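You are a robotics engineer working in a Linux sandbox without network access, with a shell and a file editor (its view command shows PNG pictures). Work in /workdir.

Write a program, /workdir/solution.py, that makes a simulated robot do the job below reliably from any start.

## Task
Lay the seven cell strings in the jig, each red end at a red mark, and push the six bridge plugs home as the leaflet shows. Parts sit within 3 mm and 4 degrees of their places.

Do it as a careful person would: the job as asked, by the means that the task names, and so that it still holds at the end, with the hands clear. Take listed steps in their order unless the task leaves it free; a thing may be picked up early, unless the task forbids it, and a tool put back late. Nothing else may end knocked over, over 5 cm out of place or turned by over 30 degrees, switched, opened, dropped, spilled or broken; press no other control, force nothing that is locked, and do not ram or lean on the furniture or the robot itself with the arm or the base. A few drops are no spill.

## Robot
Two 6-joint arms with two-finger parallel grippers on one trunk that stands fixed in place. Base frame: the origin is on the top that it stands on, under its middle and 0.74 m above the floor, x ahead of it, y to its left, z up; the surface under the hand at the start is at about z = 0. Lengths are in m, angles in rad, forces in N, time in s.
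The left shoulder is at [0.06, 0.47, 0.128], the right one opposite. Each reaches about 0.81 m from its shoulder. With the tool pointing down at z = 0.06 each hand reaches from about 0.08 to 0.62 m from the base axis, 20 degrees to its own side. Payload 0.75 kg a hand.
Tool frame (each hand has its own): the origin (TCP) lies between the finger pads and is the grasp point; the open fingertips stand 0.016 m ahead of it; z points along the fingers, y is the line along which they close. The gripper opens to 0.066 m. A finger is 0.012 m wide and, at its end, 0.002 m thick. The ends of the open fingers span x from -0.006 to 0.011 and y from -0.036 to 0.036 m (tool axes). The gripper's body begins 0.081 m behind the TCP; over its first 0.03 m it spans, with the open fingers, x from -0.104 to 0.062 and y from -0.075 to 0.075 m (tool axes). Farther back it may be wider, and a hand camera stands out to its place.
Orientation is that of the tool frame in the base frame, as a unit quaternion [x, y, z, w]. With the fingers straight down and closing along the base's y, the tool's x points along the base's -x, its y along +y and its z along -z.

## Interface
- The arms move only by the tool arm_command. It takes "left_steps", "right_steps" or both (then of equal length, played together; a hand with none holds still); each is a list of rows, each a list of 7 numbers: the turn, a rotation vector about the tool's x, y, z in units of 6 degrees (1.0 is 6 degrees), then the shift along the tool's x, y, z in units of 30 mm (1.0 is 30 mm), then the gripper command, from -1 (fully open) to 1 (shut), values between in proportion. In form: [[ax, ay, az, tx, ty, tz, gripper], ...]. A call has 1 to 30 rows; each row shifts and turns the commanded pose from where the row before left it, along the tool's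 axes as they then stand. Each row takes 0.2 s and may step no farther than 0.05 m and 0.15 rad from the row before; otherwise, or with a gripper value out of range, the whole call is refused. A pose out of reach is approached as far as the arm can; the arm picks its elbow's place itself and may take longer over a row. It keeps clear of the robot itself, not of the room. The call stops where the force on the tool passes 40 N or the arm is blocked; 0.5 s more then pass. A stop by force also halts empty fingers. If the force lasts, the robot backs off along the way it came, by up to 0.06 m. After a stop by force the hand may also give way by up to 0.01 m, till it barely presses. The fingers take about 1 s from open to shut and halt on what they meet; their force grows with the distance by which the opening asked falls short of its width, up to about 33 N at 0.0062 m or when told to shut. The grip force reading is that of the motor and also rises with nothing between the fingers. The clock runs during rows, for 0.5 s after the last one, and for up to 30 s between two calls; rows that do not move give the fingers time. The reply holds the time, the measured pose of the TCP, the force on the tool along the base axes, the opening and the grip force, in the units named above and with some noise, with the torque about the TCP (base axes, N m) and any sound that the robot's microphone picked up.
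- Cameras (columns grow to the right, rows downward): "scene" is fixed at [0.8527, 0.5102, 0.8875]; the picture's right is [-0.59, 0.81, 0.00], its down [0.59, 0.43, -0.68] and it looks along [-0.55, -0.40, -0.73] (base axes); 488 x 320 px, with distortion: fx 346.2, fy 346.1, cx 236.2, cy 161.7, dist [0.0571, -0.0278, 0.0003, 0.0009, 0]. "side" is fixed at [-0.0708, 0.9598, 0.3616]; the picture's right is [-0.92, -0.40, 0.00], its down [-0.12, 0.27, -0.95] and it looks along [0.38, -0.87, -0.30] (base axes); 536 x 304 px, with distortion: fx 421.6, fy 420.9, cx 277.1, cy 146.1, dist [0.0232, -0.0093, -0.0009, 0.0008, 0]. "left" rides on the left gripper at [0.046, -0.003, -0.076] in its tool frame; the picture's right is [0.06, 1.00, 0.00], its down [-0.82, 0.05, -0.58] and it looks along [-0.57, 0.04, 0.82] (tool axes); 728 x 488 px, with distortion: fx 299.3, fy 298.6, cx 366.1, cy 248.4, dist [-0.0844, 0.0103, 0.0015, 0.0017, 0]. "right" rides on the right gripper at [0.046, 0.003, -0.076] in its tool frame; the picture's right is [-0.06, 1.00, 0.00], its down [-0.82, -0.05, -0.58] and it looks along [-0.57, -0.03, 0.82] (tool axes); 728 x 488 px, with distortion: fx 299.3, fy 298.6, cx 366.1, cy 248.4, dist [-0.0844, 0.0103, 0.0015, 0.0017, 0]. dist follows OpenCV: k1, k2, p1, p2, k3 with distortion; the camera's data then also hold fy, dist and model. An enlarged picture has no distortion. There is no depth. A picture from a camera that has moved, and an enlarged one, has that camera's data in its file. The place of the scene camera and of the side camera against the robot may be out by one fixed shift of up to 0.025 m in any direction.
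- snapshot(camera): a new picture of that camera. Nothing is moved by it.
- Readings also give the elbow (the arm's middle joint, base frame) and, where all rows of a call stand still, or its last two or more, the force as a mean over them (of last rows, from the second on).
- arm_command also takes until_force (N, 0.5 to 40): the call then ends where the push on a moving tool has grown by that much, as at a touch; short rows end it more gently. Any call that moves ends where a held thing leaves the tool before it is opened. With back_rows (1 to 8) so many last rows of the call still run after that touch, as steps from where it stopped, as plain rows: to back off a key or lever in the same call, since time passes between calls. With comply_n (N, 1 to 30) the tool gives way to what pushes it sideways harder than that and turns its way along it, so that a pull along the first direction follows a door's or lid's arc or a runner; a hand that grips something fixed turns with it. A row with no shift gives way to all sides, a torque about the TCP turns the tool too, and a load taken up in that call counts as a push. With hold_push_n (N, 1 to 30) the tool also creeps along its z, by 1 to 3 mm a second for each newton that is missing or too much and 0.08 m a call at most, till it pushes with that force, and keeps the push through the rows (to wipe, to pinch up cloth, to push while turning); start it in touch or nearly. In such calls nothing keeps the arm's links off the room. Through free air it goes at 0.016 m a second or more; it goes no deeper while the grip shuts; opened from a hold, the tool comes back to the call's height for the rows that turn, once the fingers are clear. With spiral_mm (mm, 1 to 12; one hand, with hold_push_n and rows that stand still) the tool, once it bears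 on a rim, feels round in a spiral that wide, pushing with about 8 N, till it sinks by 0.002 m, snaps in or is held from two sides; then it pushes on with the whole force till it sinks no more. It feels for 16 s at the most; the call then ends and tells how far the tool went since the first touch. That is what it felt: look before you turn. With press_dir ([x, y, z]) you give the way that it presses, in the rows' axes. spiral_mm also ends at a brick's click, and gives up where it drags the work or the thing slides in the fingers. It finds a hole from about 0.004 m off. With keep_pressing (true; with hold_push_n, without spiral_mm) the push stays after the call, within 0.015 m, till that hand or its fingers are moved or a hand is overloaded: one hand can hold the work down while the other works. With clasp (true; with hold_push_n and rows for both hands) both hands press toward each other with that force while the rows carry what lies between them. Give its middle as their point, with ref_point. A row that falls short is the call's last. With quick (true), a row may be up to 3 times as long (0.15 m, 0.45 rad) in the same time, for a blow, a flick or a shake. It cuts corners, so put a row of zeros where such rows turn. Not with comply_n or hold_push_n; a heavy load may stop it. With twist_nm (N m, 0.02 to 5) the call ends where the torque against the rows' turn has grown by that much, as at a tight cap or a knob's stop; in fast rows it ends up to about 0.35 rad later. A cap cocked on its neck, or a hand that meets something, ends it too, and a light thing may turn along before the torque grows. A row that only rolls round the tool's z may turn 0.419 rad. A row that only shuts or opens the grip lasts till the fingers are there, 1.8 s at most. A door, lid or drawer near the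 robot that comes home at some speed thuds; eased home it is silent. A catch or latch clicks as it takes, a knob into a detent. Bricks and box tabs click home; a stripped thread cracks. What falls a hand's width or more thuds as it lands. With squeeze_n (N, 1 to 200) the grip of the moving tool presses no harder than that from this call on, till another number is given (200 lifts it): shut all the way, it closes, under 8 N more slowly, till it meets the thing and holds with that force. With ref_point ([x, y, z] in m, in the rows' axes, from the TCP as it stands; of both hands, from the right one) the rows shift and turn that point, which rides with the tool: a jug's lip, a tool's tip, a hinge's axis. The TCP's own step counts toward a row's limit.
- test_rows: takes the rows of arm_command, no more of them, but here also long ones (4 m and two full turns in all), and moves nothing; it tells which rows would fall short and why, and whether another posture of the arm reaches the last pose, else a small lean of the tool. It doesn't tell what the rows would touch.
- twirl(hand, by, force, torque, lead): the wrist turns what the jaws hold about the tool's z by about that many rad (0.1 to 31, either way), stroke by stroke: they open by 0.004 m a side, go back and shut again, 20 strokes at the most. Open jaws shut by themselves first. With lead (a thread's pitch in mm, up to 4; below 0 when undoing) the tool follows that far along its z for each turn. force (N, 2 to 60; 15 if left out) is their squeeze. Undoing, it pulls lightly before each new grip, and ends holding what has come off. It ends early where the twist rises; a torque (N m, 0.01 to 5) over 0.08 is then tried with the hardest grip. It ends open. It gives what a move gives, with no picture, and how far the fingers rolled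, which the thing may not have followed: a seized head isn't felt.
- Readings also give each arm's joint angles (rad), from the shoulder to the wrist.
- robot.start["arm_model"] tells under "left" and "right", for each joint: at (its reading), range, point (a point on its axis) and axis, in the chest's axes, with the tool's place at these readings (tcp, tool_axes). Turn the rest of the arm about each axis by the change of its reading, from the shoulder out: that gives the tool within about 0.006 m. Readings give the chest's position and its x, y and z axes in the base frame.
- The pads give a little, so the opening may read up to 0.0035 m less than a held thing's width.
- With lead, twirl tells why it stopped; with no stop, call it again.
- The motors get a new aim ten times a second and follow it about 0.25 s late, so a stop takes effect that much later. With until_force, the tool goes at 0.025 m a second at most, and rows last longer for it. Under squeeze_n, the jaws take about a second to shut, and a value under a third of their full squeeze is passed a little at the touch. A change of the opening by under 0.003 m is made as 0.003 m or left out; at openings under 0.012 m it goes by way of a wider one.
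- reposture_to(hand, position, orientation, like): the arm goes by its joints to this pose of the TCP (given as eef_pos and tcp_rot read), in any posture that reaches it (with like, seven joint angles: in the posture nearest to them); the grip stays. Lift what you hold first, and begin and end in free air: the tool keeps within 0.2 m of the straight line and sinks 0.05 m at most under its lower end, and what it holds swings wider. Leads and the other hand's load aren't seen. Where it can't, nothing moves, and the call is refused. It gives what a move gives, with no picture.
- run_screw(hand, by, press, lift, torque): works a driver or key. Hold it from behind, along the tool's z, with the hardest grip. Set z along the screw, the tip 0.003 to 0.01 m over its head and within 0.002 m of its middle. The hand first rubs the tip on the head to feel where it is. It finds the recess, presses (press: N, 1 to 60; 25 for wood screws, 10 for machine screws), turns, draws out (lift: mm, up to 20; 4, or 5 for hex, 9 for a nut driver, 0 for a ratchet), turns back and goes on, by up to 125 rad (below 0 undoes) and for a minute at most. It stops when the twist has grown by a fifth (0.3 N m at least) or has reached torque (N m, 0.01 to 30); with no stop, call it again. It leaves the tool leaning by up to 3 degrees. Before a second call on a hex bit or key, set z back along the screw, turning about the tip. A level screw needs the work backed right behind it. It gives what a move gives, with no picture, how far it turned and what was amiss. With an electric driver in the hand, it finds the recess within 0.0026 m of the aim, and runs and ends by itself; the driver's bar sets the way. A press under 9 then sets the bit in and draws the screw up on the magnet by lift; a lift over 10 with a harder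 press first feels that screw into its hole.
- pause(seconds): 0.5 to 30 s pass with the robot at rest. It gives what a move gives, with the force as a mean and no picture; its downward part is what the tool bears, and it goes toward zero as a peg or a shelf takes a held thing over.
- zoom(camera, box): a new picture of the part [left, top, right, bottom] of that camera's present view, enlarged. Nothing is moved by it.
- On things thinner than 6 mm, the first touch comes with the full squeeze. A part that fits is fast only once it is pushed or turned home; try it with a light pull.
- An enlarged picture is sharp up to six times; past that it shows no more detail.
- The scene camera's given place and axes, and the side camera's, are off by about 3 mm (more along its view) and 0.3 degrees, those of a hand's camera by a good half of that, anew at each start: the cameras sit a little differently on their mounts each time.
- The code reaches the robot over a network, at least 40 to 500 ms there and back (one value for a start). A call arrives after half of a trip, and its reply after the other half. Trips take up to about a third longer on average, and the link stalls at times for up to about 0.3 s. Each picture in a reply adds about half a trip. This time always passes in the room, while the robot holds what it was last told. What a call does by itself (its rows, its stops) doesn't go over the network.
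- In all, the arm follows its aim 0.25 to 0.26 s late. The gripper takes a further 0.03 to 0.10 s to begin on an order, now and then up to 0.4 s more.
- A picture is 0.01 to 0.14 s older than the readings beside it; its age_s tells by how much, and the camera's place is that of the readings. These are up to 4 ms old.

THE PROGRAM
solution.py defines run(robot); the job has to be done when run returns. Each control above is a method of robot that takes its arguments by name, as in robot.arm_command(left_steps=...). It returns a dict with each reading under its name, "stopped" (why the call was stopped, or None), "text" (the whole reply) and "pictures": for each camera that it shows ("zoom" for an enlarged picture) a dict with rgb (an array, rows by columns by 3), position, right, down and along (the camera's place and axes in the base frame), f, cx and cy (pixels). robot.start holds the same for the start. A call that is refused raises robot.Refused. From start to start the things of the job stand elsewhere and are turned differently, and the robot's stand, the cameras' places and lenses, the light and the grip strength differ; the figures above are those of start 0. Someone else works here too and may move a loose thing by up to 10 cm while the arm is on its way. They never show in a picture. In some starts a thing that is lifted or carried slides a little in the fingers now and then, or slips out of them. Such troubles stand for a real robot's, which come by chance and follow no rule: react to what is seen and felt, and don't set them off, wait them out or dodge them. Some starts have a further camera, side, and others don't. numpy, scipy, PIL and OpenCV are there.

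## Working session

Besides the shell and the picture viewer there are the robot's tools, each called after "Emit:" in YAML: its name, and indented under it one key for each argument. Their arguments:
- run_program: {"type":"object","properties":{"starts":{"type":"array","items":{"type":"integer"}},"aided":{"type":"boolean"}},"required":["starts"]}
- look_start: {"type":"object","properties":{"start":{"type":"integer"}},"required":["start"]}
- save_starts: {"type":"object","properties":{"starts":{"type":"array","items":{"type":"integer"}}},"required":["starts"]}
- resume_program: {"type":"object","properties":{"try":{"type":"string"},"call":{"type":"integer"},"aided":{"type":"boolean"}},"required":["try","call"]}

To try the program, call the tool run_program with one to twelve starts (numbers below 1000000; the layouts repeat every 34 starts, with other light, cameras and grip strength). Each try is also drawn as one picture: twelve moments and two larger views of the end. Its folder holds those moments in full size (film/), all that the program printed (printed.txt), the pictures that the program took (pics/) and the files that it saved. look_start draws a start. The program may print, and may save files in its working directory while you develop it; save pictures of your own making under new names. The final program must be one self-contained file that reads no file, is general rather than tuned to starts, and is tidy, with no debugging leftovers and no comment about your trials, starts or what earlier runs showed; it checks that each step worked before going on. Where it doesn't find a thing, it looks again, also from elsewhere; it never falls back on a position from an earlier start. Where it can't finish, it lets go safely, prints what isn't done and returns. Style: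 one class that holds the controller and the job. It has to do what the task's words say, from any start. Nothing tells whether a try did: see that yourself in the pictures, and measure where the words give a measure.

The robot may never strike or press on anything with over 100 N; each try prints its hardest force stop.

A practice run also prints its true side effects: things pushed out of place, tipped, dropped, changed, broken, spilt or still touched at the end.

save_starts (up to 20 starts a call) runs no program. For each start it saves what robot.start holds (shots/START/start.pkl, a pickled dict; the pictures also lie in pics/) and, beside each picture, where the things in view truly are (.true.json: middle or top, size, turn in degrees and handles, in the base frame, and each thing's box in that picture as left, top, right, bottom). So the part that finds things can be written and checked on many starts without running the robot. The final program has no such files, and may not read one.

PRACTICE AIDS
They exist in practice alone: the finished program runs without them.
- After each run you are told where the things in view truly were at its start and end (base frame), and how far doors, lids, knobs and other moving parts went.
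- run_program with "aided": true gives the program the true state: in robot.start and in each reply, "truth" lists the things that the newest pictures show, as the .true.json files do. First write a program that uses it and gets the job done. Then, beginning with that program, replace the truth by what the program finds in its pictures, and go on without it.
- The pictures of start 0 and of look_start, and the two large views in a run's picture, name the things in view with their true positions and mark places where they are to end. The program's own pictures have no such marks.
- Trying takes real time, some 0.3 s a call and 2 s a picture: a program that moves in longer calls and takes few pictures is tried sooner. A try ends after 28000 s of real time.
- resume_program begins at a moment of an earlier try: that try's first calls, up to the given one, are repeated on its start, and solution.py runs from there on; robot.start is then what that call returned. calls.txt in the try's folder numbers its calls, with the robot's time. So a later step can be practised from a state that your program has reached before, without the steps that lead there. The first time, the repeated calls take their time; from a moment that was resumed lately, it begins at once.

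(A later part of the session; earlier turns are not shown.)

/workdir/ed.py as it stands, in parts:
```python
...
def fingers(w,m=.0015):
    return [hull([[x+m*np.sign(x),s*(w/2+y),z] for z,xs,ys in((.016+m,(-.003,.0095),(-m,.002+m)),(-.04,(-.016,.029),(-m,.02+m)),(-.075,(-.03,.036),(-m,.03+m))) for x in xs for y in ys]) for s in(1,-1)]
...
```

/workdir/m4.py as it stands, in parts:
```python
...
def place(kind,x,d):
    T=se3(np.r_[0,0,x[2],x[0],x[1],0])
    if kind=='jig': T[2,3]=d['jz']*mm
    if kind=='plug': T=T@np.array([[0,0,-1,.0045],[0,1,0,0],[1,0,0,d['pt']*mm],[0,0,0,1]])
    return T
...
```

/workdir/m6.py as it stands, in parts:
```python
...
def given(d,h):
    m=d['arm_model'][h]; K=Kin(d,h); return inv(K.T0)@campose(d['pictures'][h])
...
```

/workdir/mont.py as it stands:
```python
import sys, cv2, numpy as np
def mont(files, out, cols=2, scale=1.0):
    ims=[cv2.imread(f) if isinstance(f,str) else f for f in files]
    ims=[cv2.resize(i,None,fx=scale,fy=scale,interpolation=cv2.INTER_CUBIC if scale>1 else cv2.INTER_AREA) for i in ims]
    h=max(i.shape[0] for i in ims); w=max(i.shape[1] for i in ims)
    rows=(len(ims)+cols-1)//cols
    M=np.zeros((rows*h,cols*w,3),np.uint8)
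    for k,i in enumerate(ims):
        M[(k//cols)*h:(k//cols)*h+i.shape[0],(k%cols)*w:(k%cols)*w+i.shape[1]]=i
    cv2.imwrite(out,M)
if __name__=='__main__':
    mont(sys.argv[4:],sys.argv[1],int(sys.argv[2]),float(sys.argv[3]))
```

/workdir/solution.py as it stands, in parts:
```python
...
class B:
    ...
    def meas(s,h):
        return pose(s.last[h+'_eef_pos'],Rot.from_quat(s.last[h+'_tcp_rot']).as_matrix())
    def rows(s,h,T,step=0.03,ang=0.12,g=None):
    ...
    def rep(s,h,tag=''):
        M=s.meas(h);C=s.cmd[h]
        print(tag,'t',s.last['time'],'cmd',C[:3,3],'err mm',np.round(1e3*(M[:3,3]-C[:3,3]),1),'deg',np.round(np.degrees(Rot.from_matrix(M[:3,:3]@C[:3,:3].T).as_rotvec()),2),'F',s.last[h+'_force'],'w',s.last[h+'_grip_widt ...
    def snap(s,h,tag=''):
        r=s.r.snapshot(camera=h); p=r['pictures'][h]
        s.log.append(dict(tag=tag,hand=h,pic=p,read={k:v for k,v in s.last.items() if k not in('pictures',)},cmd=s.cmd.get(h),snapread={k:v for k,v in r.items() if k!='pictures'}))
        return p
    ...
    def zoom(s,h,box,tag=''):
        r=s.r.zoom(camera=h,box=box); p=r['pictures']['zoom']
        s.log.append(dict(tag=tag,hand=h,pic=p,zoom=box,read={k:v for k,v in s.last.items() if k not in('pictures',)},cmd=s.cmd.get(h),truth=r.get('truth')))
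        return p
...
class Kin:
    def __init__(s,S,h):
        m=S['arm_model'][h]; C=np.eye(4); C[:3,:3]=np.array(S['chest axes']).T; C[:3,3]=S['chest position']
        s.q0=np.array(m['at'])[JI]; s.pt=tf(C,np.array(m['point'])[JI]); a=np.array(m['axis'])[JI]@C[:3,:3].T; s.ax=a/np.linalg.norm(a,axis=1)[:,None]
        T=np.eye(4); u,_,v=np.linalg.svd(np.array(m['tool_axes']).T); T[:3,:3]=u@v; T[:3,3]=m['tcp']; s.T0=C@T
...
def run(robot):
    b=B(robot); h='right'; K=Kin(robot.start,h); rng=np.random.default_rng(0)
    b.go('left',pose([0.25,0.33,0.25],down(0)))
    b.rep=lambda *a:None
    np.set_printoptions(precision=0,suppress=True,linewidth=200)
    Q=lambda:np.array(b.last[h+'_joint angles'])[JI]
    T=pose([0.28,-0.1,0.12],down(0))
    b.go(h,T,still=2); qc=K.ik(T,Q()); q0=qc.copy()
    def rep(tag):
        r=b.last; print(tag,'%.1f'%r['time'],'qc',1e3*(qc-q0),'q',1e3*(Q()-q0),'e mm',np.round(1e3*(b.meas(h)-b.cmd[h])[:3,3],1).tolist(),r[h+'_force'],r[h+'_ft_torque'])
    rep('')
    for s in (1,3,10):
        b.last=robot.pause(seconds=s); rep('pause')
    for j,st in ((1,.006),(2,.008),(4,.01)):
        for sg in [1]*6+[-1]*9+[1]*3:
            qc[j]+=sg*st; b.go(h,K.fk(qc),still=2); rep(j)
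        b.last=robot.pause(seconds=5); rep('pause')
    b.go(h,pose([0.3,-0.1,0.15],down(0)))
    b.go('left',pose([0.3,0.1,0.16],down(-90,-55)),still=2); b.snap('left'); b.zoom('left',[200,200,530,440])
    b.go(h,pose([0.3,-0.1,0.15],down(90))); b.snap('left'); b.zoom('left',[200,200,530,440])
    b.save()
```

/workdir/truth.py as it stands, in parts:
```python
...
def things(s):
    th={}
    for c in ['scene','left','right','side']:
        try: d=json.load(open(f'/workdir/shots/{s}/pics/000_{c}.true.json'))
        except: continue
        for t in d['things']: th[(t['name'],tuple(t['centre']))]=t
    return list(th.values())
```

View /workdir/v/a.png

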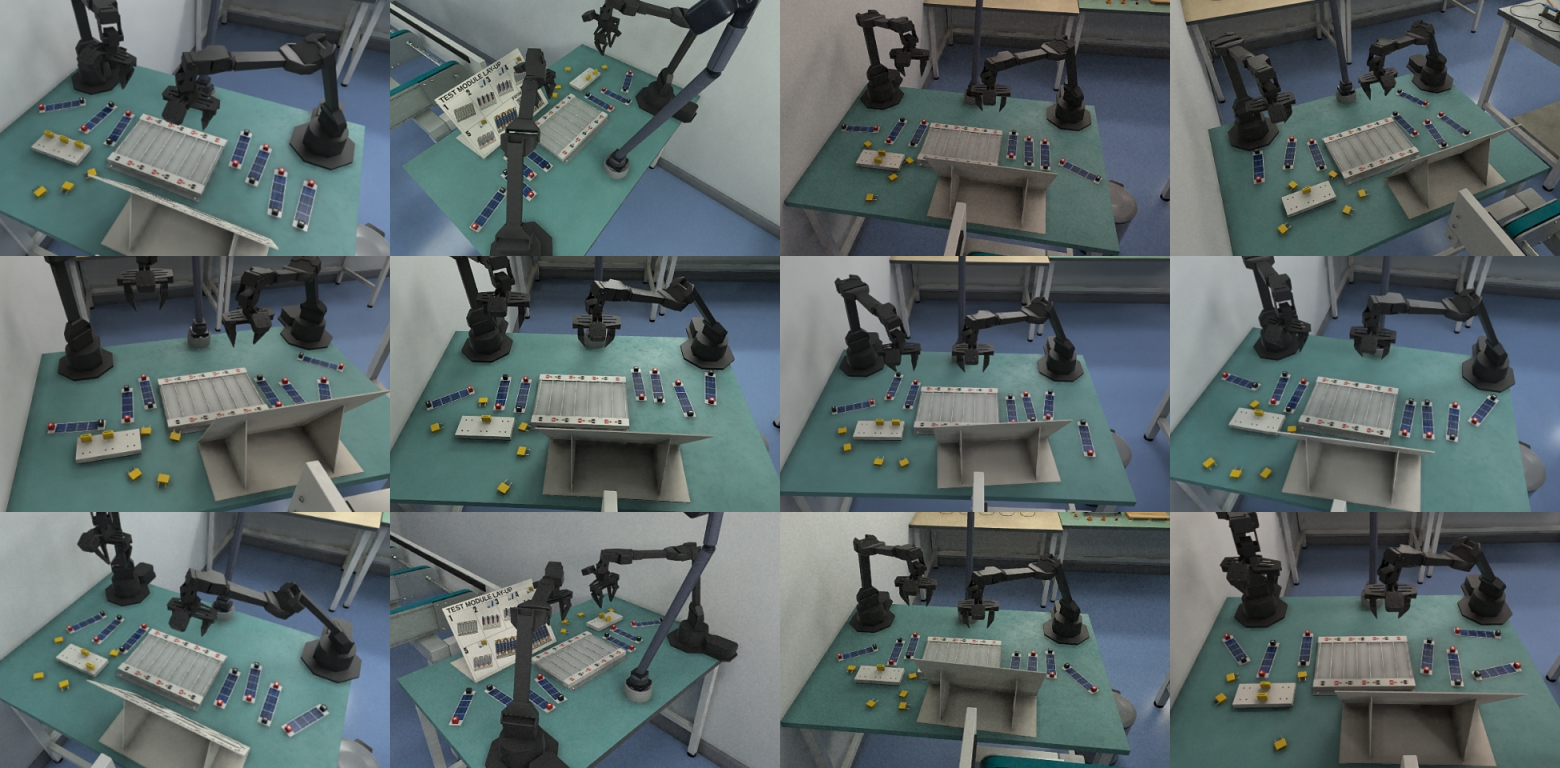

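```bash
mkdir -p /workdir/src && cd /workdir && cat > src/a_geom.py <<'EOF'
"""Lays seven cell strings in the jig and pushes the six bridge plugs home.

Everything is found with the hand cameras, by fitting edge models of the parts to the pictures. Views of the jig
also calibrate the arms. Grasps and paths are chosen against a box model of what has been seen.
"""
from itertools import product
from types import SimpleNamespace

import cv2
import numpy as np
from scipy import ndimage
from scipy.optimize import least_squares
from scipy.spatial import ConvexHull
from scipy.spatial.transform import Rotation

MM = 0.001
DEG = np.pi / 180
X, Y, Z = np.eye(3)
NIL = np.zeros(3)
SIGNS = (1, -1)
inv = np.linalg.inv
norm = np.linalg.norm

# The arm: links, the six joints among the seven readings, and the joint ranges that plans may use.
UPPER_ARM = np.array([0.0595, 0, 0.3])
FOREARM = 0.3
HAND = 0.2
JOINTS = [0, 1, 3, 4, 5, 6]
JOINT_LOW = np.array([-2.6, -1.5, 0.5, -2.4, 0.35, -2.95])
JOINT_HIGH = np.array([2.6, 1.15, 2.95, 2.4, 2.1, 2.95])
OPEN = 0.066
TIP = np.array([0.0035, 0, 0.016])

# The jig. Its frame lies in the middle of the rails' top, x along the lanes.
RAIL_HEIGHT = 0.023
RAIL_X = 0.104
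LANE_PITCH = 0.045
LANE_DEPTH = 0.004
PIN_Y = 0.0095
PIN_LENGTH = 0.015
CUBE_X = 0.075


# ---------------------------------------------------------------- geometry

def unit(v):
    return v / np.maximum(norm(v, axis=-1, keepdims=True), 1e-12)


def pose(shift=NIL, turn=NIL):
    """Pose matrices from shifts and rotation vectors."""
    shift, turn = np.broadcast_arrays(np.asarray(shift, float), np.asarray(turn, float))
    out = np.zeros(shift.shape[:-1] + (4, 4))
    out[..., :3, :3] = Rotation.from_rotvec(turn.reshape(-1, 3).copy()).as_matrix().reshape(shift.shape + (3,))
    out[..., :3, 3] = shift
    out[..., 3, 3] = 1
    return out


def spin(axis, angle):
    return pose(NIL, np.multiply.outer(angle, axis))


def twist(frame):
    """Shift and rotation vector of poses, as six numbers each."""
    turn = Rotation.from_matrix(frame[..., :3, :3].reshape(-1, 3, 3)).as_rotvec()
    return np.concatenate([frame[..., :3, 3], turn.reshape(frame.shape[:-2] + (3,))], -1)


def untwist(six):
    return pose(six[..., :3], six[..., 3:])


def apply(frame, points):
    return np.asarray(points) @ np.swapaxes(frame[..., :3, :3], -1, -2) + (
        frame[:3, 3] if frame.ndim == 2 else frame[..., None, :3, 3])


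def spread(frame, sigma):
    """Covariance of a pose that is uncertain by sigma (shifts, turns) along the axes of the given frame."""
    carry = np.kron(np.eye(2), frame[:3, :3])
    carry[:3, 3:] = np.cross(frame[:3, 3], frame[:3, :3].T).T
    return carry @ np.diag(np.square(sigma)) @ carry.T


def heading(frame):
    return np.arctan2(frame[1, 0], frame[0, 0])


def downward(position, yaw=0.0, lean=0.0):
    """Tool pose with the fingers down and the camera looking along yaw; lean swings the fingers that way."""
    return pose(position, yaw * Z) @ spin(Y, np.pi - lean)


def links(shoulder, q):
    """Elbow positions and tool poses for joint angles q."""
    upper = spin(Z, q[..., 0]) @ spin(Y, q[..., 1])
    fore = upper @ spin(Y, q[..., 2])
    tool = fore @ spin(Z, q[..., 3]) @ spin(Y, q[..., 4]) @ spin(Z, q[..., 5])
    elbow = shoulder + upper[..., :3, :3] @ UPPER_ARM
    tool[..., :3, 3] = elbow + FOREARM * fore[..., :3, 2] + HAND * tool[..., :3, 2]
    return elbow, tool


def joints_for(shoulder, tool, least_bend=0.2):
    """Joint angles for tool poses. A wrist that is out of reach is drawn in level."""
    wrist = tool[..., :3, 3] - HAND * tool[..., :3, 2] - shoulder
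    upper, offset = norm(UPPER_ARM), np.arctan2(UPPER_ARM[0], UPPER_ARM[2])
    longest = upper ** 2 + FOREARM ** 2 + 2 * upper * FOREARM * np.cos(least_bend - offset)
    height = wrist[..., 2]
    radius = np.minimum(np.hypot(wrist[..., 0], wrist[..., 1]), np.sqrt(np.maximum(longest - height ** 2, 0)))
    bend = np.arccos(np.clip((radius ** 2 + height ** 2 - upper ** 2 - FOREARM ** 2) / (2 * upper * FOREARM), -1, 1))
    waist = np.arctan2(wrist[..., 1], wrist[..., 0])
    lift = np.arctan2(radius, height) - np.arctan2(FOREARM * np.sin(bend), upper + FOREARM * np.cos(bend)) - offset
    m = spin(Y, -(lift + bend + offset)) @ spin(Z, -waist) @ tool
    return np.stack([waist, lift, bend + offset, np.arctan2(m[..., 1, 2], m[..., 0, 2]),
                     np.arccos(m[..., 2, 2].clip(-1, 1)), np.arctan2(m[..., 2, 1], -m[..., 2, 0])], -1)


def grid(xs, ys, zs, radius=0.0):
    """Balls (x, y, z, radius) on a grid that is given in millimetres."""
    return np.array([[x, y, z, radius] for x, y, z in product(xs, ys, zs)]) * MM


def finger_points(width, margin=0.0):
    """Outline of each of the two wedge-shaped fingers in the tool frame."""
    depth = np.array([0, 3, 7, 12, 18, 26, 36, 50, 66, 90]) * MM
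    back, front = -0.0013 - 0.33 * depth - margin, 0.0083 + 0.3 * depth + margin
    inner = np.full_like(depth, width / 2 - margin)
    outer = width / 2 + 0.0022 + np.minimum(0.41 * depth, 0.012 + 0.14 * depth) + margin
    z = TIP[2] - depth + margin
    one = np.concatenate([np.c_[x, y, z] for x in (back, (back + front) / 2, front) for y in (inner, outer)])
    return [one * [1, side, 1] for side in SIGNS]


def box_faces(half):
    return np.c_[np.r_[np.eye(3), -np.eye(3)], -np.r_[half, half]]


# ---------------------------------------------------------------- edge models
# A row is one sample of an edge: point, tangent, outward direction, normals of the faces before and behind it,
# weights of the picture's channels (red, green, blue, yellowness) that rise outward, and the rounding radius.

ANY = np.zeros(4)
DARK = np.array([0, 0.5, 0.5, 0])
BLUE = np.array([1, 0, 0, 0])
GOLD = np.array([0, 0, 1, 0])
YELLOW = np.array([0, 0, 0, -1])


def line(a, b, count, out, colour, front=NIL, back=NIL, radius=0.0, inset=0.15):
    a, b = np.array(a, float), np.array(b, float)
    steps = np.linspace(inset, 1 - inset, count) if count > 1 else [0.5] * count
    return [np.r_[a + k * (b - a), unit(b - a), out, front, back, colour, radius] for k in steps]


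def patch(centre, a, b, colour, counts):
    """Border of an upward rectangle with half sides a and b."""
    return [row for u, v, count in ((a, b, counts[0]), (b, a, counts[1])) for s in SIGNS
            for row in line(centre + s * u - v, centre + s * u + v, count, unit(s * u), colour, Z, -Z, inset=0.2)]


def ring(centre, radius, colour, count=10):
    rays = spin(Z, np.arange(count) * 2 * np.pi / count)[:, :3, 0]
    return [np.r_[centre + radius * u, np.cross(Z, u), u, Z, -Z, colour, 0] for u in rays]


def outline(centre, half, radius, colour, count, bottom=True):
    """Silhouette of a box with rounded edges."""
    rows, axes, core = [], np.eye(3), np.array(half) - radius
    for i, s, t in product(range(3), SIGNS, SIGNS):
        n1, n2 = s * axes[i - 1], t * axes[i - 2]
        middle = centre + (n1 + n2) * core
        if bottom or (n1 + n2)[2] >= 0:
            for front, back in ((n1, n2), (n2, n1)):
                rows += line(middle - axes[i] * core, middle + axes[i] * core, count, n1 + n2, colour, front, back,
                             radius, 0.12)
    return rows


def lane_y(lane):
    return (lane - 3) * LANE_PITCH


def red_side(lane):
    return 1 if lane % 2 else -1


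def socket_centres():
    """Middles of the socket pairs, those of the far rail first."""
    return [np.array([side * RAIL_X, lane_y(2 * k + 1 + side / 2), 0]) for side in SIGNS for k in range(3)]


def jig_edges():
    rows = []
    for side, lane in product(SIGNS, range(7)):
        rows += patch(np.array([side * RAIL_X, lane_y(lane), 0]), 0.009 * X, 0.006 * Y, DARK, (3, 4))
    for centre, side in product(socket_centres(), SIGNS):
        rows += ring(centre + side * PIN_Y * Y, 0.0045, GOLD)
    return np.array(rows)


def string_edges():
    """Frame: middle of the board's underside, x toward the red end."""
    rows = patch(0.003 * Z, 0.085 * X, 0.02 * Y, -BLUE, (4, 12))
    for cell in range(4):
        rows += patch(np.array([(cell - 1.5) * 0.03263, 0, 0.003]), 0.01556 * X, 0.019 * Y, BLUE, (4, 3))
    for end in SIGNS:
        top = np.array([end * CUBE_X, 0, 0.021])
        rows += outline(top - 0.009 * Z, (0.008, 0.009, 0.009), 0.0012, ANY, 3, bottom=False)
        for (u, v), s in product([(Y, X), (X, Y)][:2 if end > 0 else 1], SIGNS):
            u, v = s * 0.0053 * u, 0.00135 * v
            rows += line(top + u - v, top + u + v, 1, unit(u), -DARK, Z, -Z)
            for t in SIGNS:
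                rows += line(top + 0.4 * u + t * v, top + u + t * v, 2, unit(t * v), -DARK, Z, -Z, inset=0.25)
    return np.array(rows)


def plug_edges():
    """Frame: middle of the body's underside, y from pin to pin, the pins along -z."""
    rows = outline(0.012 * Z, (0.006, 0.015, 0.012), 0.002, YELLOW, 6)
    for side in SIGNS:
        root, end = [0, side * PIN_Y, -0.002], [0, side * PIN_Y, -0.012]
        rows += line(root, end, 5, NIL, ANY, radius=0.002) + line(end, root, 5, NIL, ANY, radius=0.002)
    return np.array(rows)


def finger_edges(width):
    rows = []
    for side in SIGNS:
        m = np.array([1, side, 1])
        front, back = np.array([0.0083, width / 2, TIP[2]]), np.array([-0.0013, width / 2, TIP[2]])
        outer = front + 0.0022 * Y
        rows += line(front * m, back * m, 5, [0, -side, 0.3], DARK, inset=0.2)
        rows += line(back * m, (back + [-0.011, 0.003, -0.03]) * m, 10, [-0.3, -side, 0], DARK, inset=0.1)
        rows += line(outer * m, (outer + [0.0062, 0.0124, -0.03]) * m, 10, [1, 0, 0.3], DARK, inset=0.1)
    return np.array(rows)


EDGES = {'jig': jig_edges(), 'string': string_edges(), 'plug': plug_edges()}

# The boxes that each kind of thing is made of: centre and half size, in millimetres.
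BOXES = {kind: np.array(boxes) * MM for kind, boxes in {
    'jig': [[0, 0, -14, 118, 166, 10], [0, 0, -21.5, 137, 166, 1.5],
            [102, 0, -11.5, 16, 166, 11.5], [-102, 0, -11.5, 16, 166, 11.5]],
    'string': [[0, 0, 1.5, 85, 20, 1.5], [75, 0, 12, 8, 9, 9], [-75, 0, 12, 8, 9, 9]],
    'plug': [[0, 0, 12, 6, 15, 12], [0, 9.5, -7.5, 2, 2, 7.5], [0, -9.5, -7.5, 2, 2, 7.5]],
    'holder': [[0, 0, 11, 90, 40, 11]],
}.items()}


# ---------------------------------------------------------------- pictures

def camera_pose(picture):
    u, _, v = np.linalg.svd(np.stack([picture['right'], picture['down'], picture['along']], 1))
    out = pose(picture['position'])
    out[:3, :3] = u @ v
    return out


def project(view, points):
    """Pixels of points that are given in the camera's frame."""
    depth = np.maximum(points[..., 2], 1e-4)
    x, y = (points[..., 0] / depth).clip(-2, 2), (points[..., 1] / depth).clip(-2, 2)
    k1, k2, p1, p2, k3 = view.dist
    r = x * x + y * y
    gain = 1 + r * (k1 + r * (k2 + r * k3))
    return np.stack([x * gain + 2 * p1 * x * y + p2 * (r + 2 * x * x),
                     y * gain + p1 * (r + 2 * y * y) + 2 * p2 * x * y], -1) * view.focal + view.centre


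def cast(view, pixels, height):
    """Where the rays through pixels meet a level plane."""
    flat = ((np.asarray(pixels, float) - view.centre) / view.focal).reshape(-1, 1, 2)
    flat = cv2.undistortPointsIter(flat, np.eye(3), view.dist, None, None, (3, 30, 1e-9)).reshape(-1, 2)
    rays = np.c_[flat, np.ones(len(flat))] @ view.pose[:3, :3].T
    return view.pose[:3, 3] + rays * (height - view.pose[2, 3]) / np.minimum(rays[:, 2:], -1e-3)


def in_frame(view, points, border=5):
    pixels, size = project(view, points), np.array(view.image.shape[1::-1])
    return ((points[..., 2] > 0.02) & (norm(points[..., :2], axis=-1) < 1.7 * points[..., 2])
            & (pixels > border).all(-1) & (pixels < size - border).all(-1))


def hidden(points, solids):
    """Which points lie behind convex solids (frame, faces), all in the camera's frame."""
    out = np.zeros(len(points), bool)
    ends = points - 0.0015 * unit(points)
    for frame, faces in solids:
        normals = faces[:, :3] @ frame[:3, :3].T
        slope = ends @ normals.T + 1e-15
        hit = (normals @ frame[:3, 3] - faces[:, 3]) / slope
        out |= np.where(slope < 0, hit, 0).max(1).clip(0) < np.where(slope > 0, hit, 1).min(1).clip(None, 1)
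    return out


def sample(image, pixels):
    flat = pixels.reshape(len(pixels), -1, 2).astype(np.float32)
    return cv2.remap(image, flat, None, cv2.INTER_LINEAR).reshape(pixels.shape[:-1] + (-1,))


def contour(frame, edges):
    """Points of the edges as a camera at the origin sees them, and their outward normals."""
    points = apply(frame, edges[:, :3])
    out = unit(np.cross(edges[:, 3:6] @ frame[:3, :3].T, points))
    out *= np.where((out * (edges[:, 6:9] @ frame[:3, :3].T)).sum(1) < -1e-9, -1, 1)[:, None]
    return points + out * edges[:, 19:], out


def visible(view, frame, edges, solids):
    eye = inv(frame)[:3, 3] - edges[:, :3]
    edges = edges[((edges[:, 9:12] * eye).sum(1) >= 0) & ((edges[:, 12:15] * eye).sum(1) <= 0)]
    edges = edges[in_frame(view, contour(frame, edges)[0])]
    return edges[~hidden(contour(frame, edges)[0], solids)]


def edge_pixels(view, frame, edges):
    points, out = contour(frame, edges)
    pixels = project(view, points)
    along = unit(project(view, points + 1e-4 * edges[:, 3:6] @ frame[:3, :3].T) - pixels)
    across = np.c_[along[:, 1], -along[:, 0]]
    across *= np.sign((across * (project(view, points + 1e-4 * out) - pixels)).sum(1))[:, None]
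    return points, pixels, across


def edge_strength(gradient, colour):
    return np.where(colour.any(-1), (gradient * colour).sum(-1), norm(gradient[..., :3], axis=-1) / 1.7)


def find_edges(view, pixels, across, colour, reach):
    """Distance to the strongest matching edge across each sample, and whether there is one."""
    steps = np.arange(-reach - 2, reach + 2.1, 0.5)
    beside = np.array([-1.5, 0, 1.5])[:, None] * np.c_[-across[:, 1], across[:, 0]][:, None, None]
    profile = sample(view.image, (pixels[:, None] + steps[:, None] * across[:, None])[:, :, None] + beside).mean(2)
    strength = edge_strength(2 * ndimage.gaussian_filter1d(profile, 2.0, axis=1, order=1), colour[:, None])
    best = strength[:, 4:-4].argmax(1) + 4
    a, b, c = (strength[np.arange(len(best)), best + k] for k in (-1, 0, 1))
    offset = steps[best] + 0.25 * np.clip((a - c) / np.minimum(a - 2 * b + c, -1e-6), -2, 2)
    return offset, (b > 2.5) & (b >= a) & (b >= c)


def best_shift(view, frame, edges, reach):
    """The shift of the whole model in the picture, up to reach pixels, that meets most edges."""
    step = max(1.5, reach / 14)
    smooth = cv2.GaussianBlur(view.image, (0, 0), 0.8 * step)
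    _, pixels, across = edge_pixels(view, frame, edges)
    shifts = step * np.array(list(product(range(-14, 15), repeat=2)))
    shifts = shifts[norm(shifts, axis=1) <= reach]
    at, half = pixels[:, None] + shifts, 0.5 * step * across[:, None]
    strength = edge_strength(sample(smooth, at + half) - sample(smooth, at - half), edges[:, None, 15:19])
    return shifts[np.tanh(strength / 12).sum(0).argmax()]


def fit_edges(view, frame, edges, solids, covariance, search=0.0):
    """Refines a model's pose in the camera's frame; search is how far off (m) it may be across the picture.

    Gives the pose, the share and the number of the visible samples that match, and what the picture alone
    tells about the pose as an information matrix.
    """
    result = SimpleNamespace(frame=frame, share=0.0, count=0, seen=0, information=np.zeros((6, 6)))
    prior, precision, scale = frame, inv(covariance), (view.focal[0] / 300) ** 0.7
    for k, reach in enumerate(scale * np.array([5, 4, 3, 2, 1.5, 1.5])):
        if k in (0, 1, 4):
            seen = visible(view, frame, edges, solids)
            if len(seen) < 12:
                return result
        points, pixels, across = edge_pixels(view, frame, seen)
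        shift = np.zeros(2)
        if search and k == 0:
            shift = best_shift(view, frame, seen, search * view.focal[0] / points[:, 2].mean())
        offset, found = find_edges(view, pixels + shift, across, seen[:, 15:19], reach)
        offset += across @ shift
        slope = ((project(view, points[:, None] + 1e-5 * frame[:3, :3].T) - pixels[:, None]) * across[:, None]).sum(2)
        jacobian = np.c_[slope, np.cross(seen[:, :3], slope)] / 1e-5
        strayed, miss = twist(inv(prior) @ frame), offset - across @ shift
        for _ in range(4):
            weight = found / (1 + (3 * miss / reach) ** 2) / (0.7 * scale) ** 2
            information = jacobian.T @ (jacobian * weight[:, None])
            step = np.linalg.solve(information + precision, jacobian.T @ (weight * offset) - precision @ strayed)
            miss = offset - jacobian @ step
        frame = frame @ untwist(step)
    good = found & (abs(miss) < 0.8 * scale)
    return SimpleNamespace(frame=frame, share=good.mean(), count=good.sum(), seen=len(seen), information=information)


def red_mask(image):
    r, g, b = cv2.split(image)[:3]
    mask = ((r - np.maximum(g, b)) / (r + g + b + 30) > 0.1) & (g < 1.35 * b + 8)
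    return ndimage.binary_fill_holes(ndimage.binary_closing(mask))


def blobs(mask, least):
    """Centres and boxes (left, top, width, height, area) of the patches of a mask."""
    _, _, boxes, centres = cv2.connectedComponentsWithStats(mask.astype(np.uint8))
    keep = np.flatnonzero(boxes[1:, 4] >= least) + 1
    return centres[keep], boxes[keep]


EOF
cat > src/b_ctrl.py <<'EOF'
class StringJob:
    """Controller of the two arms, and the job."""

    def __init__(self, robot):
        self.robot = robot
        self.reply = robot.start
        self.left, self.right = self.arms = [self.new_arm(name) for name in ('left', 'right')]
        self.things = []
        self.jig = None
        self.sightings = []
        self.read(robot.start)
        for arm in self.arms:
            arm.aim = arm.q.copy()

    # ------------------------------------------------------------ moving

    def new_arm(self, name):
        """An arm's state. Joint angles are signed so that both arms have the same kinematics.

        q is what the motors read and aim what they were told; offset turns q into the true angles, and play is
        how far the aim leads a joint that moves down (row 0) or up (row 1).
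        """
        start = self.robot.start
        side = 1 if name == 'left' else -1
        tool = pose(start[name + '_eef_pos'], Rotation.from_quat(start[name + '_tcp_rot']).as_rotvec())
        mount = inv(tool) @ camera_pose(start['pictures'][name])
        return SimpleNamespace(
            name=name, side=side, shoulder=np.array([0.06, side * 0.47, 0.128]),
            sign=np.array([-side, 1, 1, -side, 1, -side]), offset=np.zeros(6), read_mount=mount, mount=mount,
            play=np.array([[-5, -18, -10, -5, -4, -8], [5, 6, 10, 5, 4, 8]]) * 0.001,
            opening=OPEN, held=None, grip=None, lens=self.new_view(start['pictures'][name]))

    def read(self, reply):
        self.reply = reply
        for arm in self.arms:
            arm.q = np.array(reply[arm.name + '_joint angles'])[JOINTS] * arm.sign
            arm.width = reply[arm.name + '_grip_width']
            arm.force = np.array(reply[arm.name + '_force'])

    @staticmethod
    def tool(arm):
        """The true pose of the tool."""
        return links(arm.shoulder, arm.q + arm.offset)[1]

    def send(self, arm, aims, **options):
        """Plays joint aims as rows. Gives the reason if the robot stopped early."""
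        for first in range(0, len(aims), 30):
            part = aims[first:first + 30]
            frames = links(arm.shoulder, np.vstack([arm.aim, part]))[1]
            steps = twist(inv(frames[:-1]) @ frames[1:])
            rows = np.c_[steps[:, 3:] / (6 * DEG), steps[:, :3] / 0.03, np.full(len(part), 1 - 2 * arm.opening / OPEN)]
            self.read(self.robot.arm_command(**{arm.name + '_steps': rows.tolist()}, **options))
            arm.aim = part[-1].copy()
            if self.reply['stopped']:
                arm.aim = arm.q.copy()
                return self.reply['stopped']
        return None

    @staticmethod
    def timed(arm, path, pace):
        """Spaces a joint path into rows of at most pace metres that start and end gently."""
        frames = links(arm.shoulder, path)[1]
        steps = twist(inv(frames[:-1]) @ frames[1:])
        length = np.r_[0, np.cumsum(np.max([norm(steps[:, :3], axis=1), 0.28 * norm(steps[:, 3:], axis=1),
                                            0.2 * abs(np.diff(path, axis=0)).max(1)], 0) + 1e-9)]
        count = int(length[-1] / pace) + 3
        speed = np.minimum(np.minimum(np.arange(count), np.arange(count)[::-1]) + 0.5, 2)
        at = np.cumsum(speed) / speed.sum() * length[-1]
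        return np.stack([np.interp(at, length, path[:, j]) for j in range(6)], 1)

    def travel(self, arm, legs, pace=0.03):
        """Runs along legs of true joint angles."""
        aims = [self.timed(arm, leg - arm.offset + arm.play.mean(0), pace) for leg in legs]
        return self.send(arm, np.vstack(aims))

    def straight(self, arm, start, goal, count=12):
        """True joint angles along the straight line between two tool poses."""
        frames = start @ untwist(np.outer(np.linspace(0, 1, count), twist(inv(start) @ goal)))
        return np.unwrap(joints_for(arm.shoulder, frames), axis=0)

    def glide(self, arm, goal, pace=0.008, **options):
        """A slow, straight move in which each joint's aim leads by that joint's play."""
        before = arm.q.copy()
        path = self.timed(arm, self.straight(arm, self.tool(arm), goal) - arm.offset, pace)
        way = path[-1] - before
        moving = abs(way) > 0.0012
        lead = np.where(moving, np.where(way > 0, arm.play[1], arm.play[0]), (arm.aim - before).clip(*arm.play / 1.5))
        stopped = self.send(arm, np.vstack([before + lead, path + lead, path[-1] + lead]), **options)
        return stopped, before

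    def settle(self, arm, goal, tolerance=0.0005, pace=0.008, tries=4):
        """Brings the tool to a pose in free air, learning the joints' play on the way."""
        for _ in range(tries):
            miss = twist(inv(self.tool(arm)) @ goal)
            if norm(miss[:3]) < tolerance and norm(miss[3:]) < 8 * tolerance:
                break
            stopped, before = self.glide(arm, goal, pace)
            if stopped:
                return stopped
            for row, moved in enumerate([arm.q < before - 0.001, arm.q > before + 0.001]):
                arm.play[row, moved] += 0.6 * (arm.aim - arm.q - arm.play[row])[moved]
        return None

    def set_opening(self, arm, opening, **options):
        arm.opening = opening
        return self.send(arm, np.tile(arm.aim, (3, 1)), **options)

    # ------------------------------------------------------------ seeing

    @staticmethod
    def new_view(picture):
        rgb = picture['rgb'].astype(np.float32)
        r, g, b = cv2.split(rgb)
        yellowness = 300 * (np.minimum(r, 1.2 * g) - b) / (r + g + b + 30)
        return SimpleNamespace(image=np.dstack([rgb, yellowness]), dist=np.array(picture.get('dist', np.zeros(5))),
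                               focal=np.array([picture['f'], picture.get('fy', picture['f'])]),
                               centre=np.array([picture['cx'], picture['cy']]))

    def look(self, arm, around=None):
        """A picture from the hand's camera; enlarged to take in the points around, if they are given."""
        if around is None:
            picture = self.robot.snapshot(camera=arm.name)['pictures'][arm.name]
        else:
            size = np.array(arm.lens.image.shape[1::-1])
            pixels = project(arm.lens, apply(inv(self.tool(arm) @ arm.mount), around))
            half = size / 2 * np.clip((np.ptp(pixels, axis=0) / size).max(), 1 / 6, 0.95)
            middle = np.clip((pixels.min(0) + pixels.max(0)) / 2, half, size - half)
            box = np.r_[middle - half, middle + half].astype(int).tolist()
            picture = self.robot.zoom(camera=arm.name, box=box)['pictures']['zoom']
        view = self.new_view(picture)
        view.arm = arm
        view.q = joints_for(arm.shoulder, camera_pose(picture) @ inv(arm.read_mount))
        view.pose = links(arm.shoulder, view.q + arm.offset)[1] @ arm.mount
        view.fingers = [(inv(arm.mount), ConvexHull(p).equations) for p in finger_points(arm.width, 0.001)]
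        return view

    def solids(self, view, subject=None, at=None):
        """What can hide an edge in a view, in the camera's frame; subject is taken to be at the pose at."""
        found = list(view.fingers)
        for thing in self.things:
            frame = inv(view.pose) @ (at if thing is subject else self.where(thing))
            margin = -0.0008 if thing is subject else 0.0005
            if norm(frame[:3, 3]) < 0.6:
                found += [(frame @ pose(box[:3]), box_faces(box[3:] + margin)) for box in BOXES[thing.kind]]
        return found

    def where(self, thing):
        for arm in self.arms:
            if arm.held is thing:
                return self.tool(arm) @ arm.grip
        return thing.pose

    def fit(self, view, thing, guess, sigma, search=0.0, doubt=1.0):
        """Fits a thing from a guess that is uncertain by sigma along the base's axes; doubt scales the camera's."""
        frame = inv(view.pose) @ guess
        upright = inv(guess) @ pose(guess[:3, 3])
        covariance = spread(upright, sigma) + spread(inv(frame), doubt * np.repeat([0.002, 0.005], 3))
        result = fit_edges(view, frame, EDGES[thing.kind], self.solids(view, thing, guess), covariance, search)
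        result.pose = view.pose @ result.frame
        return result

    # ------------------------------------------------------------ calibrating

    def find_fingertips(self, arm):
        """Corrects the camera's place on the hand by where it sees the open fingers."""
        view = self.look(arm)
        covariance = np.diag(np.repeat([0.003, 0.0005], 3) ** 2)
        result = fit_edges(view, inv(arm.mount), finger_edges(arm.width), [], covariance, 0.006)
        if result.share > 0.6:
            arm.mount = inv(result.frame)
        return result.share > 0.6

    def find_jig(self, view):
        """Looks for the pattern of the red marks among the red patches of a view."""
        marks = np.array([[red_side(lane) * RAIL_X, lane_y(lane), 0] for lane in range(7)])
        pixels = blobs(red_mask(view.image), 12)[0]
        if len(pixels) < 4:
            return None
        spots = cast(view, pixels, RAIL_HEIGHT)
        jig, best = SimpleNamespace(kind='jig'), None
        for a, b, lane in product(spots, spots, range(5)):
            way = b - a
            if abs(way[1] - 2 * LANE_PITCH) > 0.02 or abs(way[0]) > 0.04:
                continue
            guess = pose(a, np.arctan2(-way[0], way[1]) * Z) @ pose(-marks[lane])
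            gaps = norm(apply(guess, marks)[:, None] - spots, axis=2)
            near = gaps.min(1) < 0.04
            if near.sum() < 4:
                continue
            frame, matched = inv(view.pose) @ guess, pixels[gaps.argmin(1)[near]]
            nudge = least_squares(lambda x: np.r_[
                (project(view, apply(untwist(x) @ frame, marks[near])) - matched).ravel(), x[:3] / 0.02, x[3:] / 0.06],
                np.zeros(6), loss='soft_l1', x_scale=0.01).x
            result = self.fit(view, jig, view.pose @ untwist(nudge) @ frame, np.repeat([0.01, 0.05], 3))
            if result.share > 0.5 and result.count > (best.count if best else 90):
                best = result
        return best

    def note_sighting(self, view, result, on_jig):
        """Keeps a fitted pose of the jig, or of a string that lies flat on the table, for calibration."""
        covariance = inv(result.information + 100 * np.eye(6)) + spread(inv(result.frame), np.repeat([0.0006, 0.0015], 3))
        if not on_jig:
            covariance += np.diag([1, 1, 0, 0, 0, 100]) * 0.01
        self.sightings.append(SimpleNamespace(arm=view.arm, q=view.q, frame=result.frame, on_jig=on_jig,
                                              weight=np.linalg.cholesky(inv(covariance)).T))

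    def calibrate(self):
        """Solves the sightings for the joints' offsets and the jig's place."""
        def jig_pose(x):
            return pose([x[12], x[13], RAIL_HEIGHT + x[15]], x[14] * Z)

        def misses(x):
            out = [x[:12] / 0.04, x[15:] / 0.002]
            for arm, offset in zip(self.arms, x[:12].reshape(2, 6)):
                own = [s for s in self.sightings if s.arm is arm]
                if own:
                    cameras = links(arm.shoulder, np.array([s.q for s in own]) + offset)[1] @ arm.mount
                    seen = cameras @ np.array([s.frame for s in own])
                    due = [jig_pose(x) if s.on_jig else pose([*t[:2, 3], x[15]], heading(t) * Z)
                           for s, t in zip(own, seen)]
                    out += [s.weight @ miss for s, miss in zip(own, twist(inv(np.array(due)) @ seen))]
            return np.concatenate(out)

        start = np.r_[self.left.offset, self.right.offset, self.jig.pose[:2, 3], heading(self.jig.pose), 0]
        self.solved = least_squares(misses, start, loss='soft_l1', f_scale=2, x_scale=0.01, max_nfev=15)
        x = self.solved.x
        self.left.offset, self.right.offset = x[:6], x[6:12]
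        self.jig.pose = jig_pose(x)

EOF
cat > build.sh <<'EOF'
#!/bin/bash
# usage: build.sh [dev tail]   -> solution.py
cd /workdir
cat src/[a-y]_*.py > job.py
if [ -n "$1" ]; then cat job.py dev/common.py dev/$1.py > solution.py; else cat job.py src/z_run.py > solution.py; fi
python3 -c "import ast;ast.parse(open('solution.py').read())"
EOF
chmod +x build.sh; mkdir -p dev; cat > dev/common.py <<'EOF'

import pickle, time
np.set_printoptions(precision=2, suppress=True, linewidth=190)
def mmdeg(T): return twist(T)*np.repeat([1e3,1/DEG],3)
def true_pose(t):
    yaw=np.radians(t['yaw']+90); c=np.array(t['centre'])
    if 'string' in t['name']: return 'string',pose([c[0],c[1],c[2]-.0105],yaw*Z)
    if t['name']=='bridge plug':
        if t['tilt']>45: return 'plug',pose(c,yaw*Z)@spin(Y,-np.pi/2)@pose(-.0045*Z)
        return 'plug',pose(c,yaw*Z)@pose(-.0045*Z)
    if 'holder' in t['name']: return 'holder',pose([c[0],c[1],0],(yaw-np.pi/2)*Z)
    if 'leaflet' in t['name']: return 'leaflet',pose([c[0],c[1],0],yaw*Z)
    return None,None
def overlay(job,view,thing,res):
    im=view.image[...,:3].astype(np.uint8).copy()
    e=visible(view,res.frame,EDGES[thing.kind],job.solids(view,thing,res.pose))
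    if len(e):
        _,px,ac=edge_pixels(view,res.frame,e); sc=(view.focal[0]/300)**.7; off,f=find_edges(view,px,ac,e[:,15:19],1.5*sc)
        for u,o in zip(px,f&(abs(off)<.8*sc)): cv2.circle(im,tuple(np.round(u*16).astype(int)),20,(0,255,0) if o else (255,0,255),-1,cv2.LINE_AA,4)
    return im[...,::-1].copy()
EOF
cat > dev/e1.py <<'EOF'
def run(robot):
    j=StringJob(robot); log=[]
    def go(a,T,pace=.03):
        qa=a.q+a.offset; qb=joints_for(a.shoulder,T); s=j.travel(a,[np.linspace(qa,qb,20)],pace)
        if s: print('stopped',s)
    for a,o in ((j.right,j.left),(j.left,j.right)):
        go(o,downward([.22,o.side*.36,.22]))
        go(a,downward([.19,a.side*.05,.2]))
        m0=a.mount.copy(); print(j.find_fingertips(a),mmdeg(inv(m0)@a.mount))
        v=j.look(a); t=time.time(); r=j.find_jig(v); print('jig',time.time()-t,r.share,r.count,mmdeg(r.pose))
        if j.jig is None: j.jig=SimpleNamespace(kind='jig',pose=r.pose); j.things.append(j.jig)
        j.note_sighting(v,r,True); j.calibrate()
        s=a.side
        for p,yaw,lean in (([-.13,s*.12,.09],0,0),([0,s*.24,.12],-s*90,0),([.02,s*.06,.15],-s*160,0),([-.1,s*.2,.13],-s*45,25),([.0,s*.12,.2],-s*90,-25),([-.12,s*.02,.12],s*20,-15),([-.12,s*.1,.14],0,20)):
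            T=downward(apply(j.jig.pose,p),yaw*DEG,lean*DEG); print('q',joints_for(a.shoulder,T))
            go(a,T); v=j.look(a); r=j.fit(v,j.jig,j.jig.pose,np.full(6,1e-4),.015,4)
            print(r.share,r.count,mmdeg(inv(j.jig.pose)@r.pose),'lead',1e3*(a.aim-a.q))
            cv2.imwrite(f'c{len(j.sightings)}.png',overlay(j,v,j.jig,r))
            if r.share>.5: j.note_sighting(v,r,True); t=time.time(); j.calibrate(); print('  cal',round(time.time()-t,2),a.offset/DEG,mmdeg(j.jig.pose))
    print(j.solved.fun[13:].reshape(-1,6))
    pickle.dump(([(a.offset,a.mount) for a in j.arms],j.jig.pose),open('cal.pkl','wb'))
EOF
./build.sh e1
```

```text
(no output)
```

Emit:
run_program:
  starts: [0]

```text
start 0: the program ran to its end; ended at 68 s after 36 calls; force stops 0; side effects: none; picture: runs/008_start0/film.png
truly, at the start (base frame, m): short cell string middle [0.404, 0.492, 0.011], turned 143.0 degrees; short cell string middle [0.35, 0.364, 0.011], turned 88.0 degrees; short cell string middle [0.358, 0.286, 0.011], turned 94.0 degrees; short cell string middle [0.285, 0.222, 0.011], turned -88.0 degrees; short cell string middle [0.207, -0.203, 0.011], turned 74.0 degrees; short cell string middle [0.293, -0.29, 0.011], turned -89.0 degrees; short cell string middle [0.235, -0.409, 0.011], turned 70.0 degrees; bridge plug middle [0.359, -0.219, 0.006], turned -102.0 degrees; bridge plug middle [0.543, -0.194, 0.006], turned 47.0 degrees; bridge plug middle [0.425, -0.326, 0.027], turned -91.0 degrees; bridge plug middle [0.615, -0.195, 0.006], turned -132.0 degrees; bridge plug middle [0.384, -0.364, 0.006], turned 81.0 degrees; bridge plug middle [0.554, -0.34, 0.006], turned 109.0 degrees; leaflet middle [0.571, 0.127, 0.133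], turned -91.0 degrees; bridge plug holder middle [0.447, -0.326, 0.011], turned -91.0 degrees
truly, at the end (base frame, m): short cell string middle [0.404, 0.492, 0.011], turned 143.0 degrees; short cell string middle [0.35, 0.364, 0.011], turned 88.0 degrees; short cell string middle [0.358, 0.286, 0.011], turned 94.0 degrees; short cell string middle [0.285, 0.222, 0.011], turned -88.0 degrees; short cell string middle [0.207, -0.203, 0.011], turned 74.0 degrees; short cell string middle [0.293, -0.29, 0.011], turned -89.0 degrees; short cell string middle [0.235, -0.409, 0.011], turned 70.0 degrees; bridge plug middle [0.359, -0.219, 0.006], turned -102.0 degrees; bridge plug middle [0.543, -0.194, 0.006], turned 47.0 degrees; bridge plug middle [0.425, -0.326, 0.027], turned -91.0 degrees; bridge plug middle [0.615, -0.195, 0.006], turned -132.0 degrees; bridge plug middle [0.384, -0.364, 0.006], turned 81.0 degrees; bridge plug middle [0.554, -0.34, 0.006], turned 109.0 degrees; bridge plug holder middle [0.447, -0.326, 0.011], turned -91.0 degrees; leaflet middle [0.571, 0.127, 0.133], turned -91.0 degrees
ide); the commanded pose is now the measured one
True [-0.15  0.64 -3.13  0.    0.   -0.01]
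jig 1.333402156829834 0.9141414141414141 181 [312.16   6.76  23.67   1.7    0.1   -3.07]
q [-1.22  0.12  1.8   0.    1.21 -1.22]
0.9054726368159204 182 [-0.57 -2.1   0.26 -0.03  0.01 -0.12] lead [  6.88 -19.75  13.31  -2.92   3.21  10.02]
  cal 0.1 [-0.03  0.85 -0.92 -0.4  -1.61 -2.61] [315.91  -3.8   23.68   0.     0.    -0.54]
q [-0.74  0.    1.85 -0.    1.29  0.83]
0.8672199170124482 209 [ 0.1   3.62 -0.55  0.27  0.1  -0.05] lead [  8.58 -10.93   4.37  -0.01  -1.48  11.5 ]
  cal 0.06 [-0.44  0.37 -0.26 -0.44 -1.87 -3.34] [313.11  -1.8   23.7    0.     0.    -0.21]
q [-0.98  0.49  1.05 -0.    1.6   1.81]
0.7991266375545851 183 [ 0.68  1.33 -0.89  0.13 -0.17  0.09] lead [-1.26 -1.06 -2.2  -1.35  0.67  8.93]
  cal 0.07 [-0.55  0.17 -0.02 -0.48 -1.95 -3.53] [312.19  -1.12  23.66   0.     0.    -0.1 ]
q [-1.16 -0.37  2.26  0.21  0.85 -0.48]
0.9095022624434389 201 [-0.45 -0.15  0.47 -0.24  0.36 -0.17] lead [ -0.31 -11.03  11.04  -4.39  -7.59   1.1 ]
  cal 0.07 [-0.44  0.28 -0.19 -0.45 -1.86 -3.31] [313.05  -1.33  23.72   0.     0.    -0.21]
q [-1.04  0.56  0.83  0.25  2.12  0.62]
0.8110599078341014 176 [ 0.2   0.99  0.12  0.1  -0.14  0.08] lead [  3.65 -11.13  24.08  -0.38 -15.81  -0.72]
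  cal 0.07 [-0.43  0.28 -0.14 -0.48 -1.91 -3.29] [313.02  -1.21  23.55   0.     0.    -0.21]
q [-1.17  0.4   1.31 -0.26  1.44 -1.49]
0.8949579831932774 213 [-0.78 -0.48 -0.27  0.    0.02 -0.08] lead [ -4.97 -27.12  21.24 -11.36 -11.15  -0.84]
  cal 0.05 [-0.39  0.26 -0.07 -0.48 -1.97 -3.26] [313.09  -1.1   23.33   0.     0.    -0.22]
q [-1.4   0.08  1.72  0.36  1.29 -1.49]
0.9015748031496063 229 [-0.39 -1.22  0.76 -0.38  0.05 -0.02] lead [ -2.23 -18.65   8.69  -1.2   -2.15   1.73]
  cal 0.04 [-0.35  0.27 -0.05 -0.47 -1.97 -3.18] [313.25  -0.96  23.22   0.     0.    -0.24]
[[-0.9  -0.12  0.29 -0.83  0.55  0.04]
 [ 0.13 -0.43  0.   -1.05  0.39 -0.95]
 [ 0.44  1.13 -0.29  1.56  0.7  -0.66]
 [ 0.73  1.58 -1.06  0.7  -0.81  0.58]
 [ 0.25  0.04 -0.11 -0.61  1.61 -1.3 ]
 [ 0.22  1.23 -0.03  0.58 -0.23  0.48]
 [-0.58 -0.38 -0.47  0.08  0.13 -0.68]
 [-0.21 -0.63  0.87 -2.84  0.42 -0.28]
 [-0.57 -0.65  0.19  0.72  0.37 -0.26]
 [-0.58 -0.18  0.48  0.75  0.72  0.31]
 [ 0.98 -1.06 -0.62 -1.25 -0.04  0.14]
 [ 0.3   0.66 -1.46  0.29 -1.87  0.17]
 [ 0.54  0.79  0.7  -1.13  0.4   0.42]
 [ 1.34 -1.26 -0.58 -1.86  0.31  0.09]
 [-1.22 -0.19 -0.02  0.97  0.04 -0.38]
 [-0.25 -0.3   1.17  0.65  1.12  0.22]]
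```

```bash
cd /workdir && head -32 runs/008_start0/printed.txt; python3 mont.py v/a.png 4 0.5 $(ls runs/008_start0/c*.png | sort -V)
```

```text
True [ 0.7   0.11  0.02 -0.    0.   -0.02]
jig 0.22530674934387207 0.917910447761194 246 [292.83   5.65  18.35   1.28   3.69   1.2 ]
q [ 1.21  0.1   1.84 -0.    1.2   1.21]
0.9219512195121952 189 [-3.13  0.99 -0.25  0.06  0.26 -0.01] lead [ -6.26 -16.84  15.85  13.29  -6.9  -14.63]
  cal 0.04 [-0.    0.22  0.01 -3.93 -0.01  2.27] [319.86  -6.68  22.88   0.     0.    -1.11]
q [ 0.72 -0.03  1.89  0.    1.28 -0.85]
0.7288135593220338 86 [ 0.22 -0.72 -1.53 -0.39  0.01  0.03] lead [-2.03 -7.06  1.51 -3.45  6.32 -3.53]
  cal 0.05 [ 0.    0.19  0.02 -3.88 -0.01  2.24] [319.72  -6.68  22.77   0.     0.    -1.09]
q [ 0.97  0.47  1.08  0.    1.59 -1.83]
0.7321428571428571 164 [ 0.7   0.95 -0.63 -0.08 -0.27  0.01] lead [  3.91   7.78  -7.4    2.74  -2.18 -10.7 ]
  cal 0.06 [-0.    0.2  -0.17 -3.84  0.19  2.11] [319.48  -6.14  23.47   0.     0.    -0.95]
q [ 1.13 -0.39  2.27 -0.19  0.85  0.45]
0.7982832618025751 186 [ 0.03  0.01 -0.48 -0.23  0.05  0.  ] lead [-0.33 -1.29 -1.05 10.39  3.21 -8.65]
  cal 0.04 [-0.    0.13 -0.07 -3.85  0.1   2.16] [319.6   -6.13  23.53   0.     0.    -1.  ]
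q [ 1.03  0.53  0.87 -0.25  2.1  -0.63]
0.5635593220338984 133 [ 0.73 -1.14  0.37 -0.31  0.11 -0.01] lead [-3.42  7.42 -4.93  2.16 -1.8  -6.37]
  cal 0.03 [-0.    0.12 -0.09 -3.83  0.09  2.19] [319.79  -6.13  23.77   0.     0.    -1.02]
q [1.16 0.4  1.32 0.26 1.44 1.47]
0.9004739336492891 190 [-0.72  0.36  0.4   0.19  0.   -0.07] lead [  2.   -17.19   5.41  11.32   2.1    5.46]
  cal 0.04 [ 0.    0.16 -0.14 -3.85  0.14  2.2 ] [319.81  -6.12  23.84   0.     0.    -1.05]
q [ 1.38  0.07  1.74 -0.36  1.28  1.48]
0.9152542372881356 216 [-0.14 -0.04  0.42  0.04  0.12  0.  ] lead [  1.94 -15.82   6.6    6.11   0.7   -3.08]
  cal 0.04 [ 0.    0.15 -0.15 -3.87  0.15  2.18] [319.84  -6.19  23.97   0.     0.    -1.02]
stopped stopped in row 12 (right hand): the arm was blocked (upper arm on something outside); the commanded pose is now the measured one
True [-0.15  0.64 -3.13  0.    0.   -0.01]
jig 1.333402156829834 0.9141414141414141 181 [312.16   6.76  23.67   1.7    0.1   -3.07]
q [-1.22  0.12  1.8   0.    1.21 -1.22]
0.9054726368159204 182 [-0.57 -2.1   0.26 -0.03  0.01 -0.12] lead [  6.88 -19.75  13.31  -2.92   3.21  10.02]
  cal 0.1 [-0.03  0.85 -0.92 -0.4  -1.61 -2.61] [315.91  -3.8   23.68   0.     0.    -0.54]
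q [-0.74  0.    1.85 -0.    1.29  0.83]
0.8672199170124482 209 [ 0.1   3.62 -0.55  0.27  0.1  -0.05] lead [  8.58 -10.93   4.37  -0.01  -1.48  11.5 ]
  cal 0.06 [-0.44  0.37 -0.26 -0.44 -1.87 -3.34] [313.11  -1.8   23.7    0.     0.    -0.21]
```

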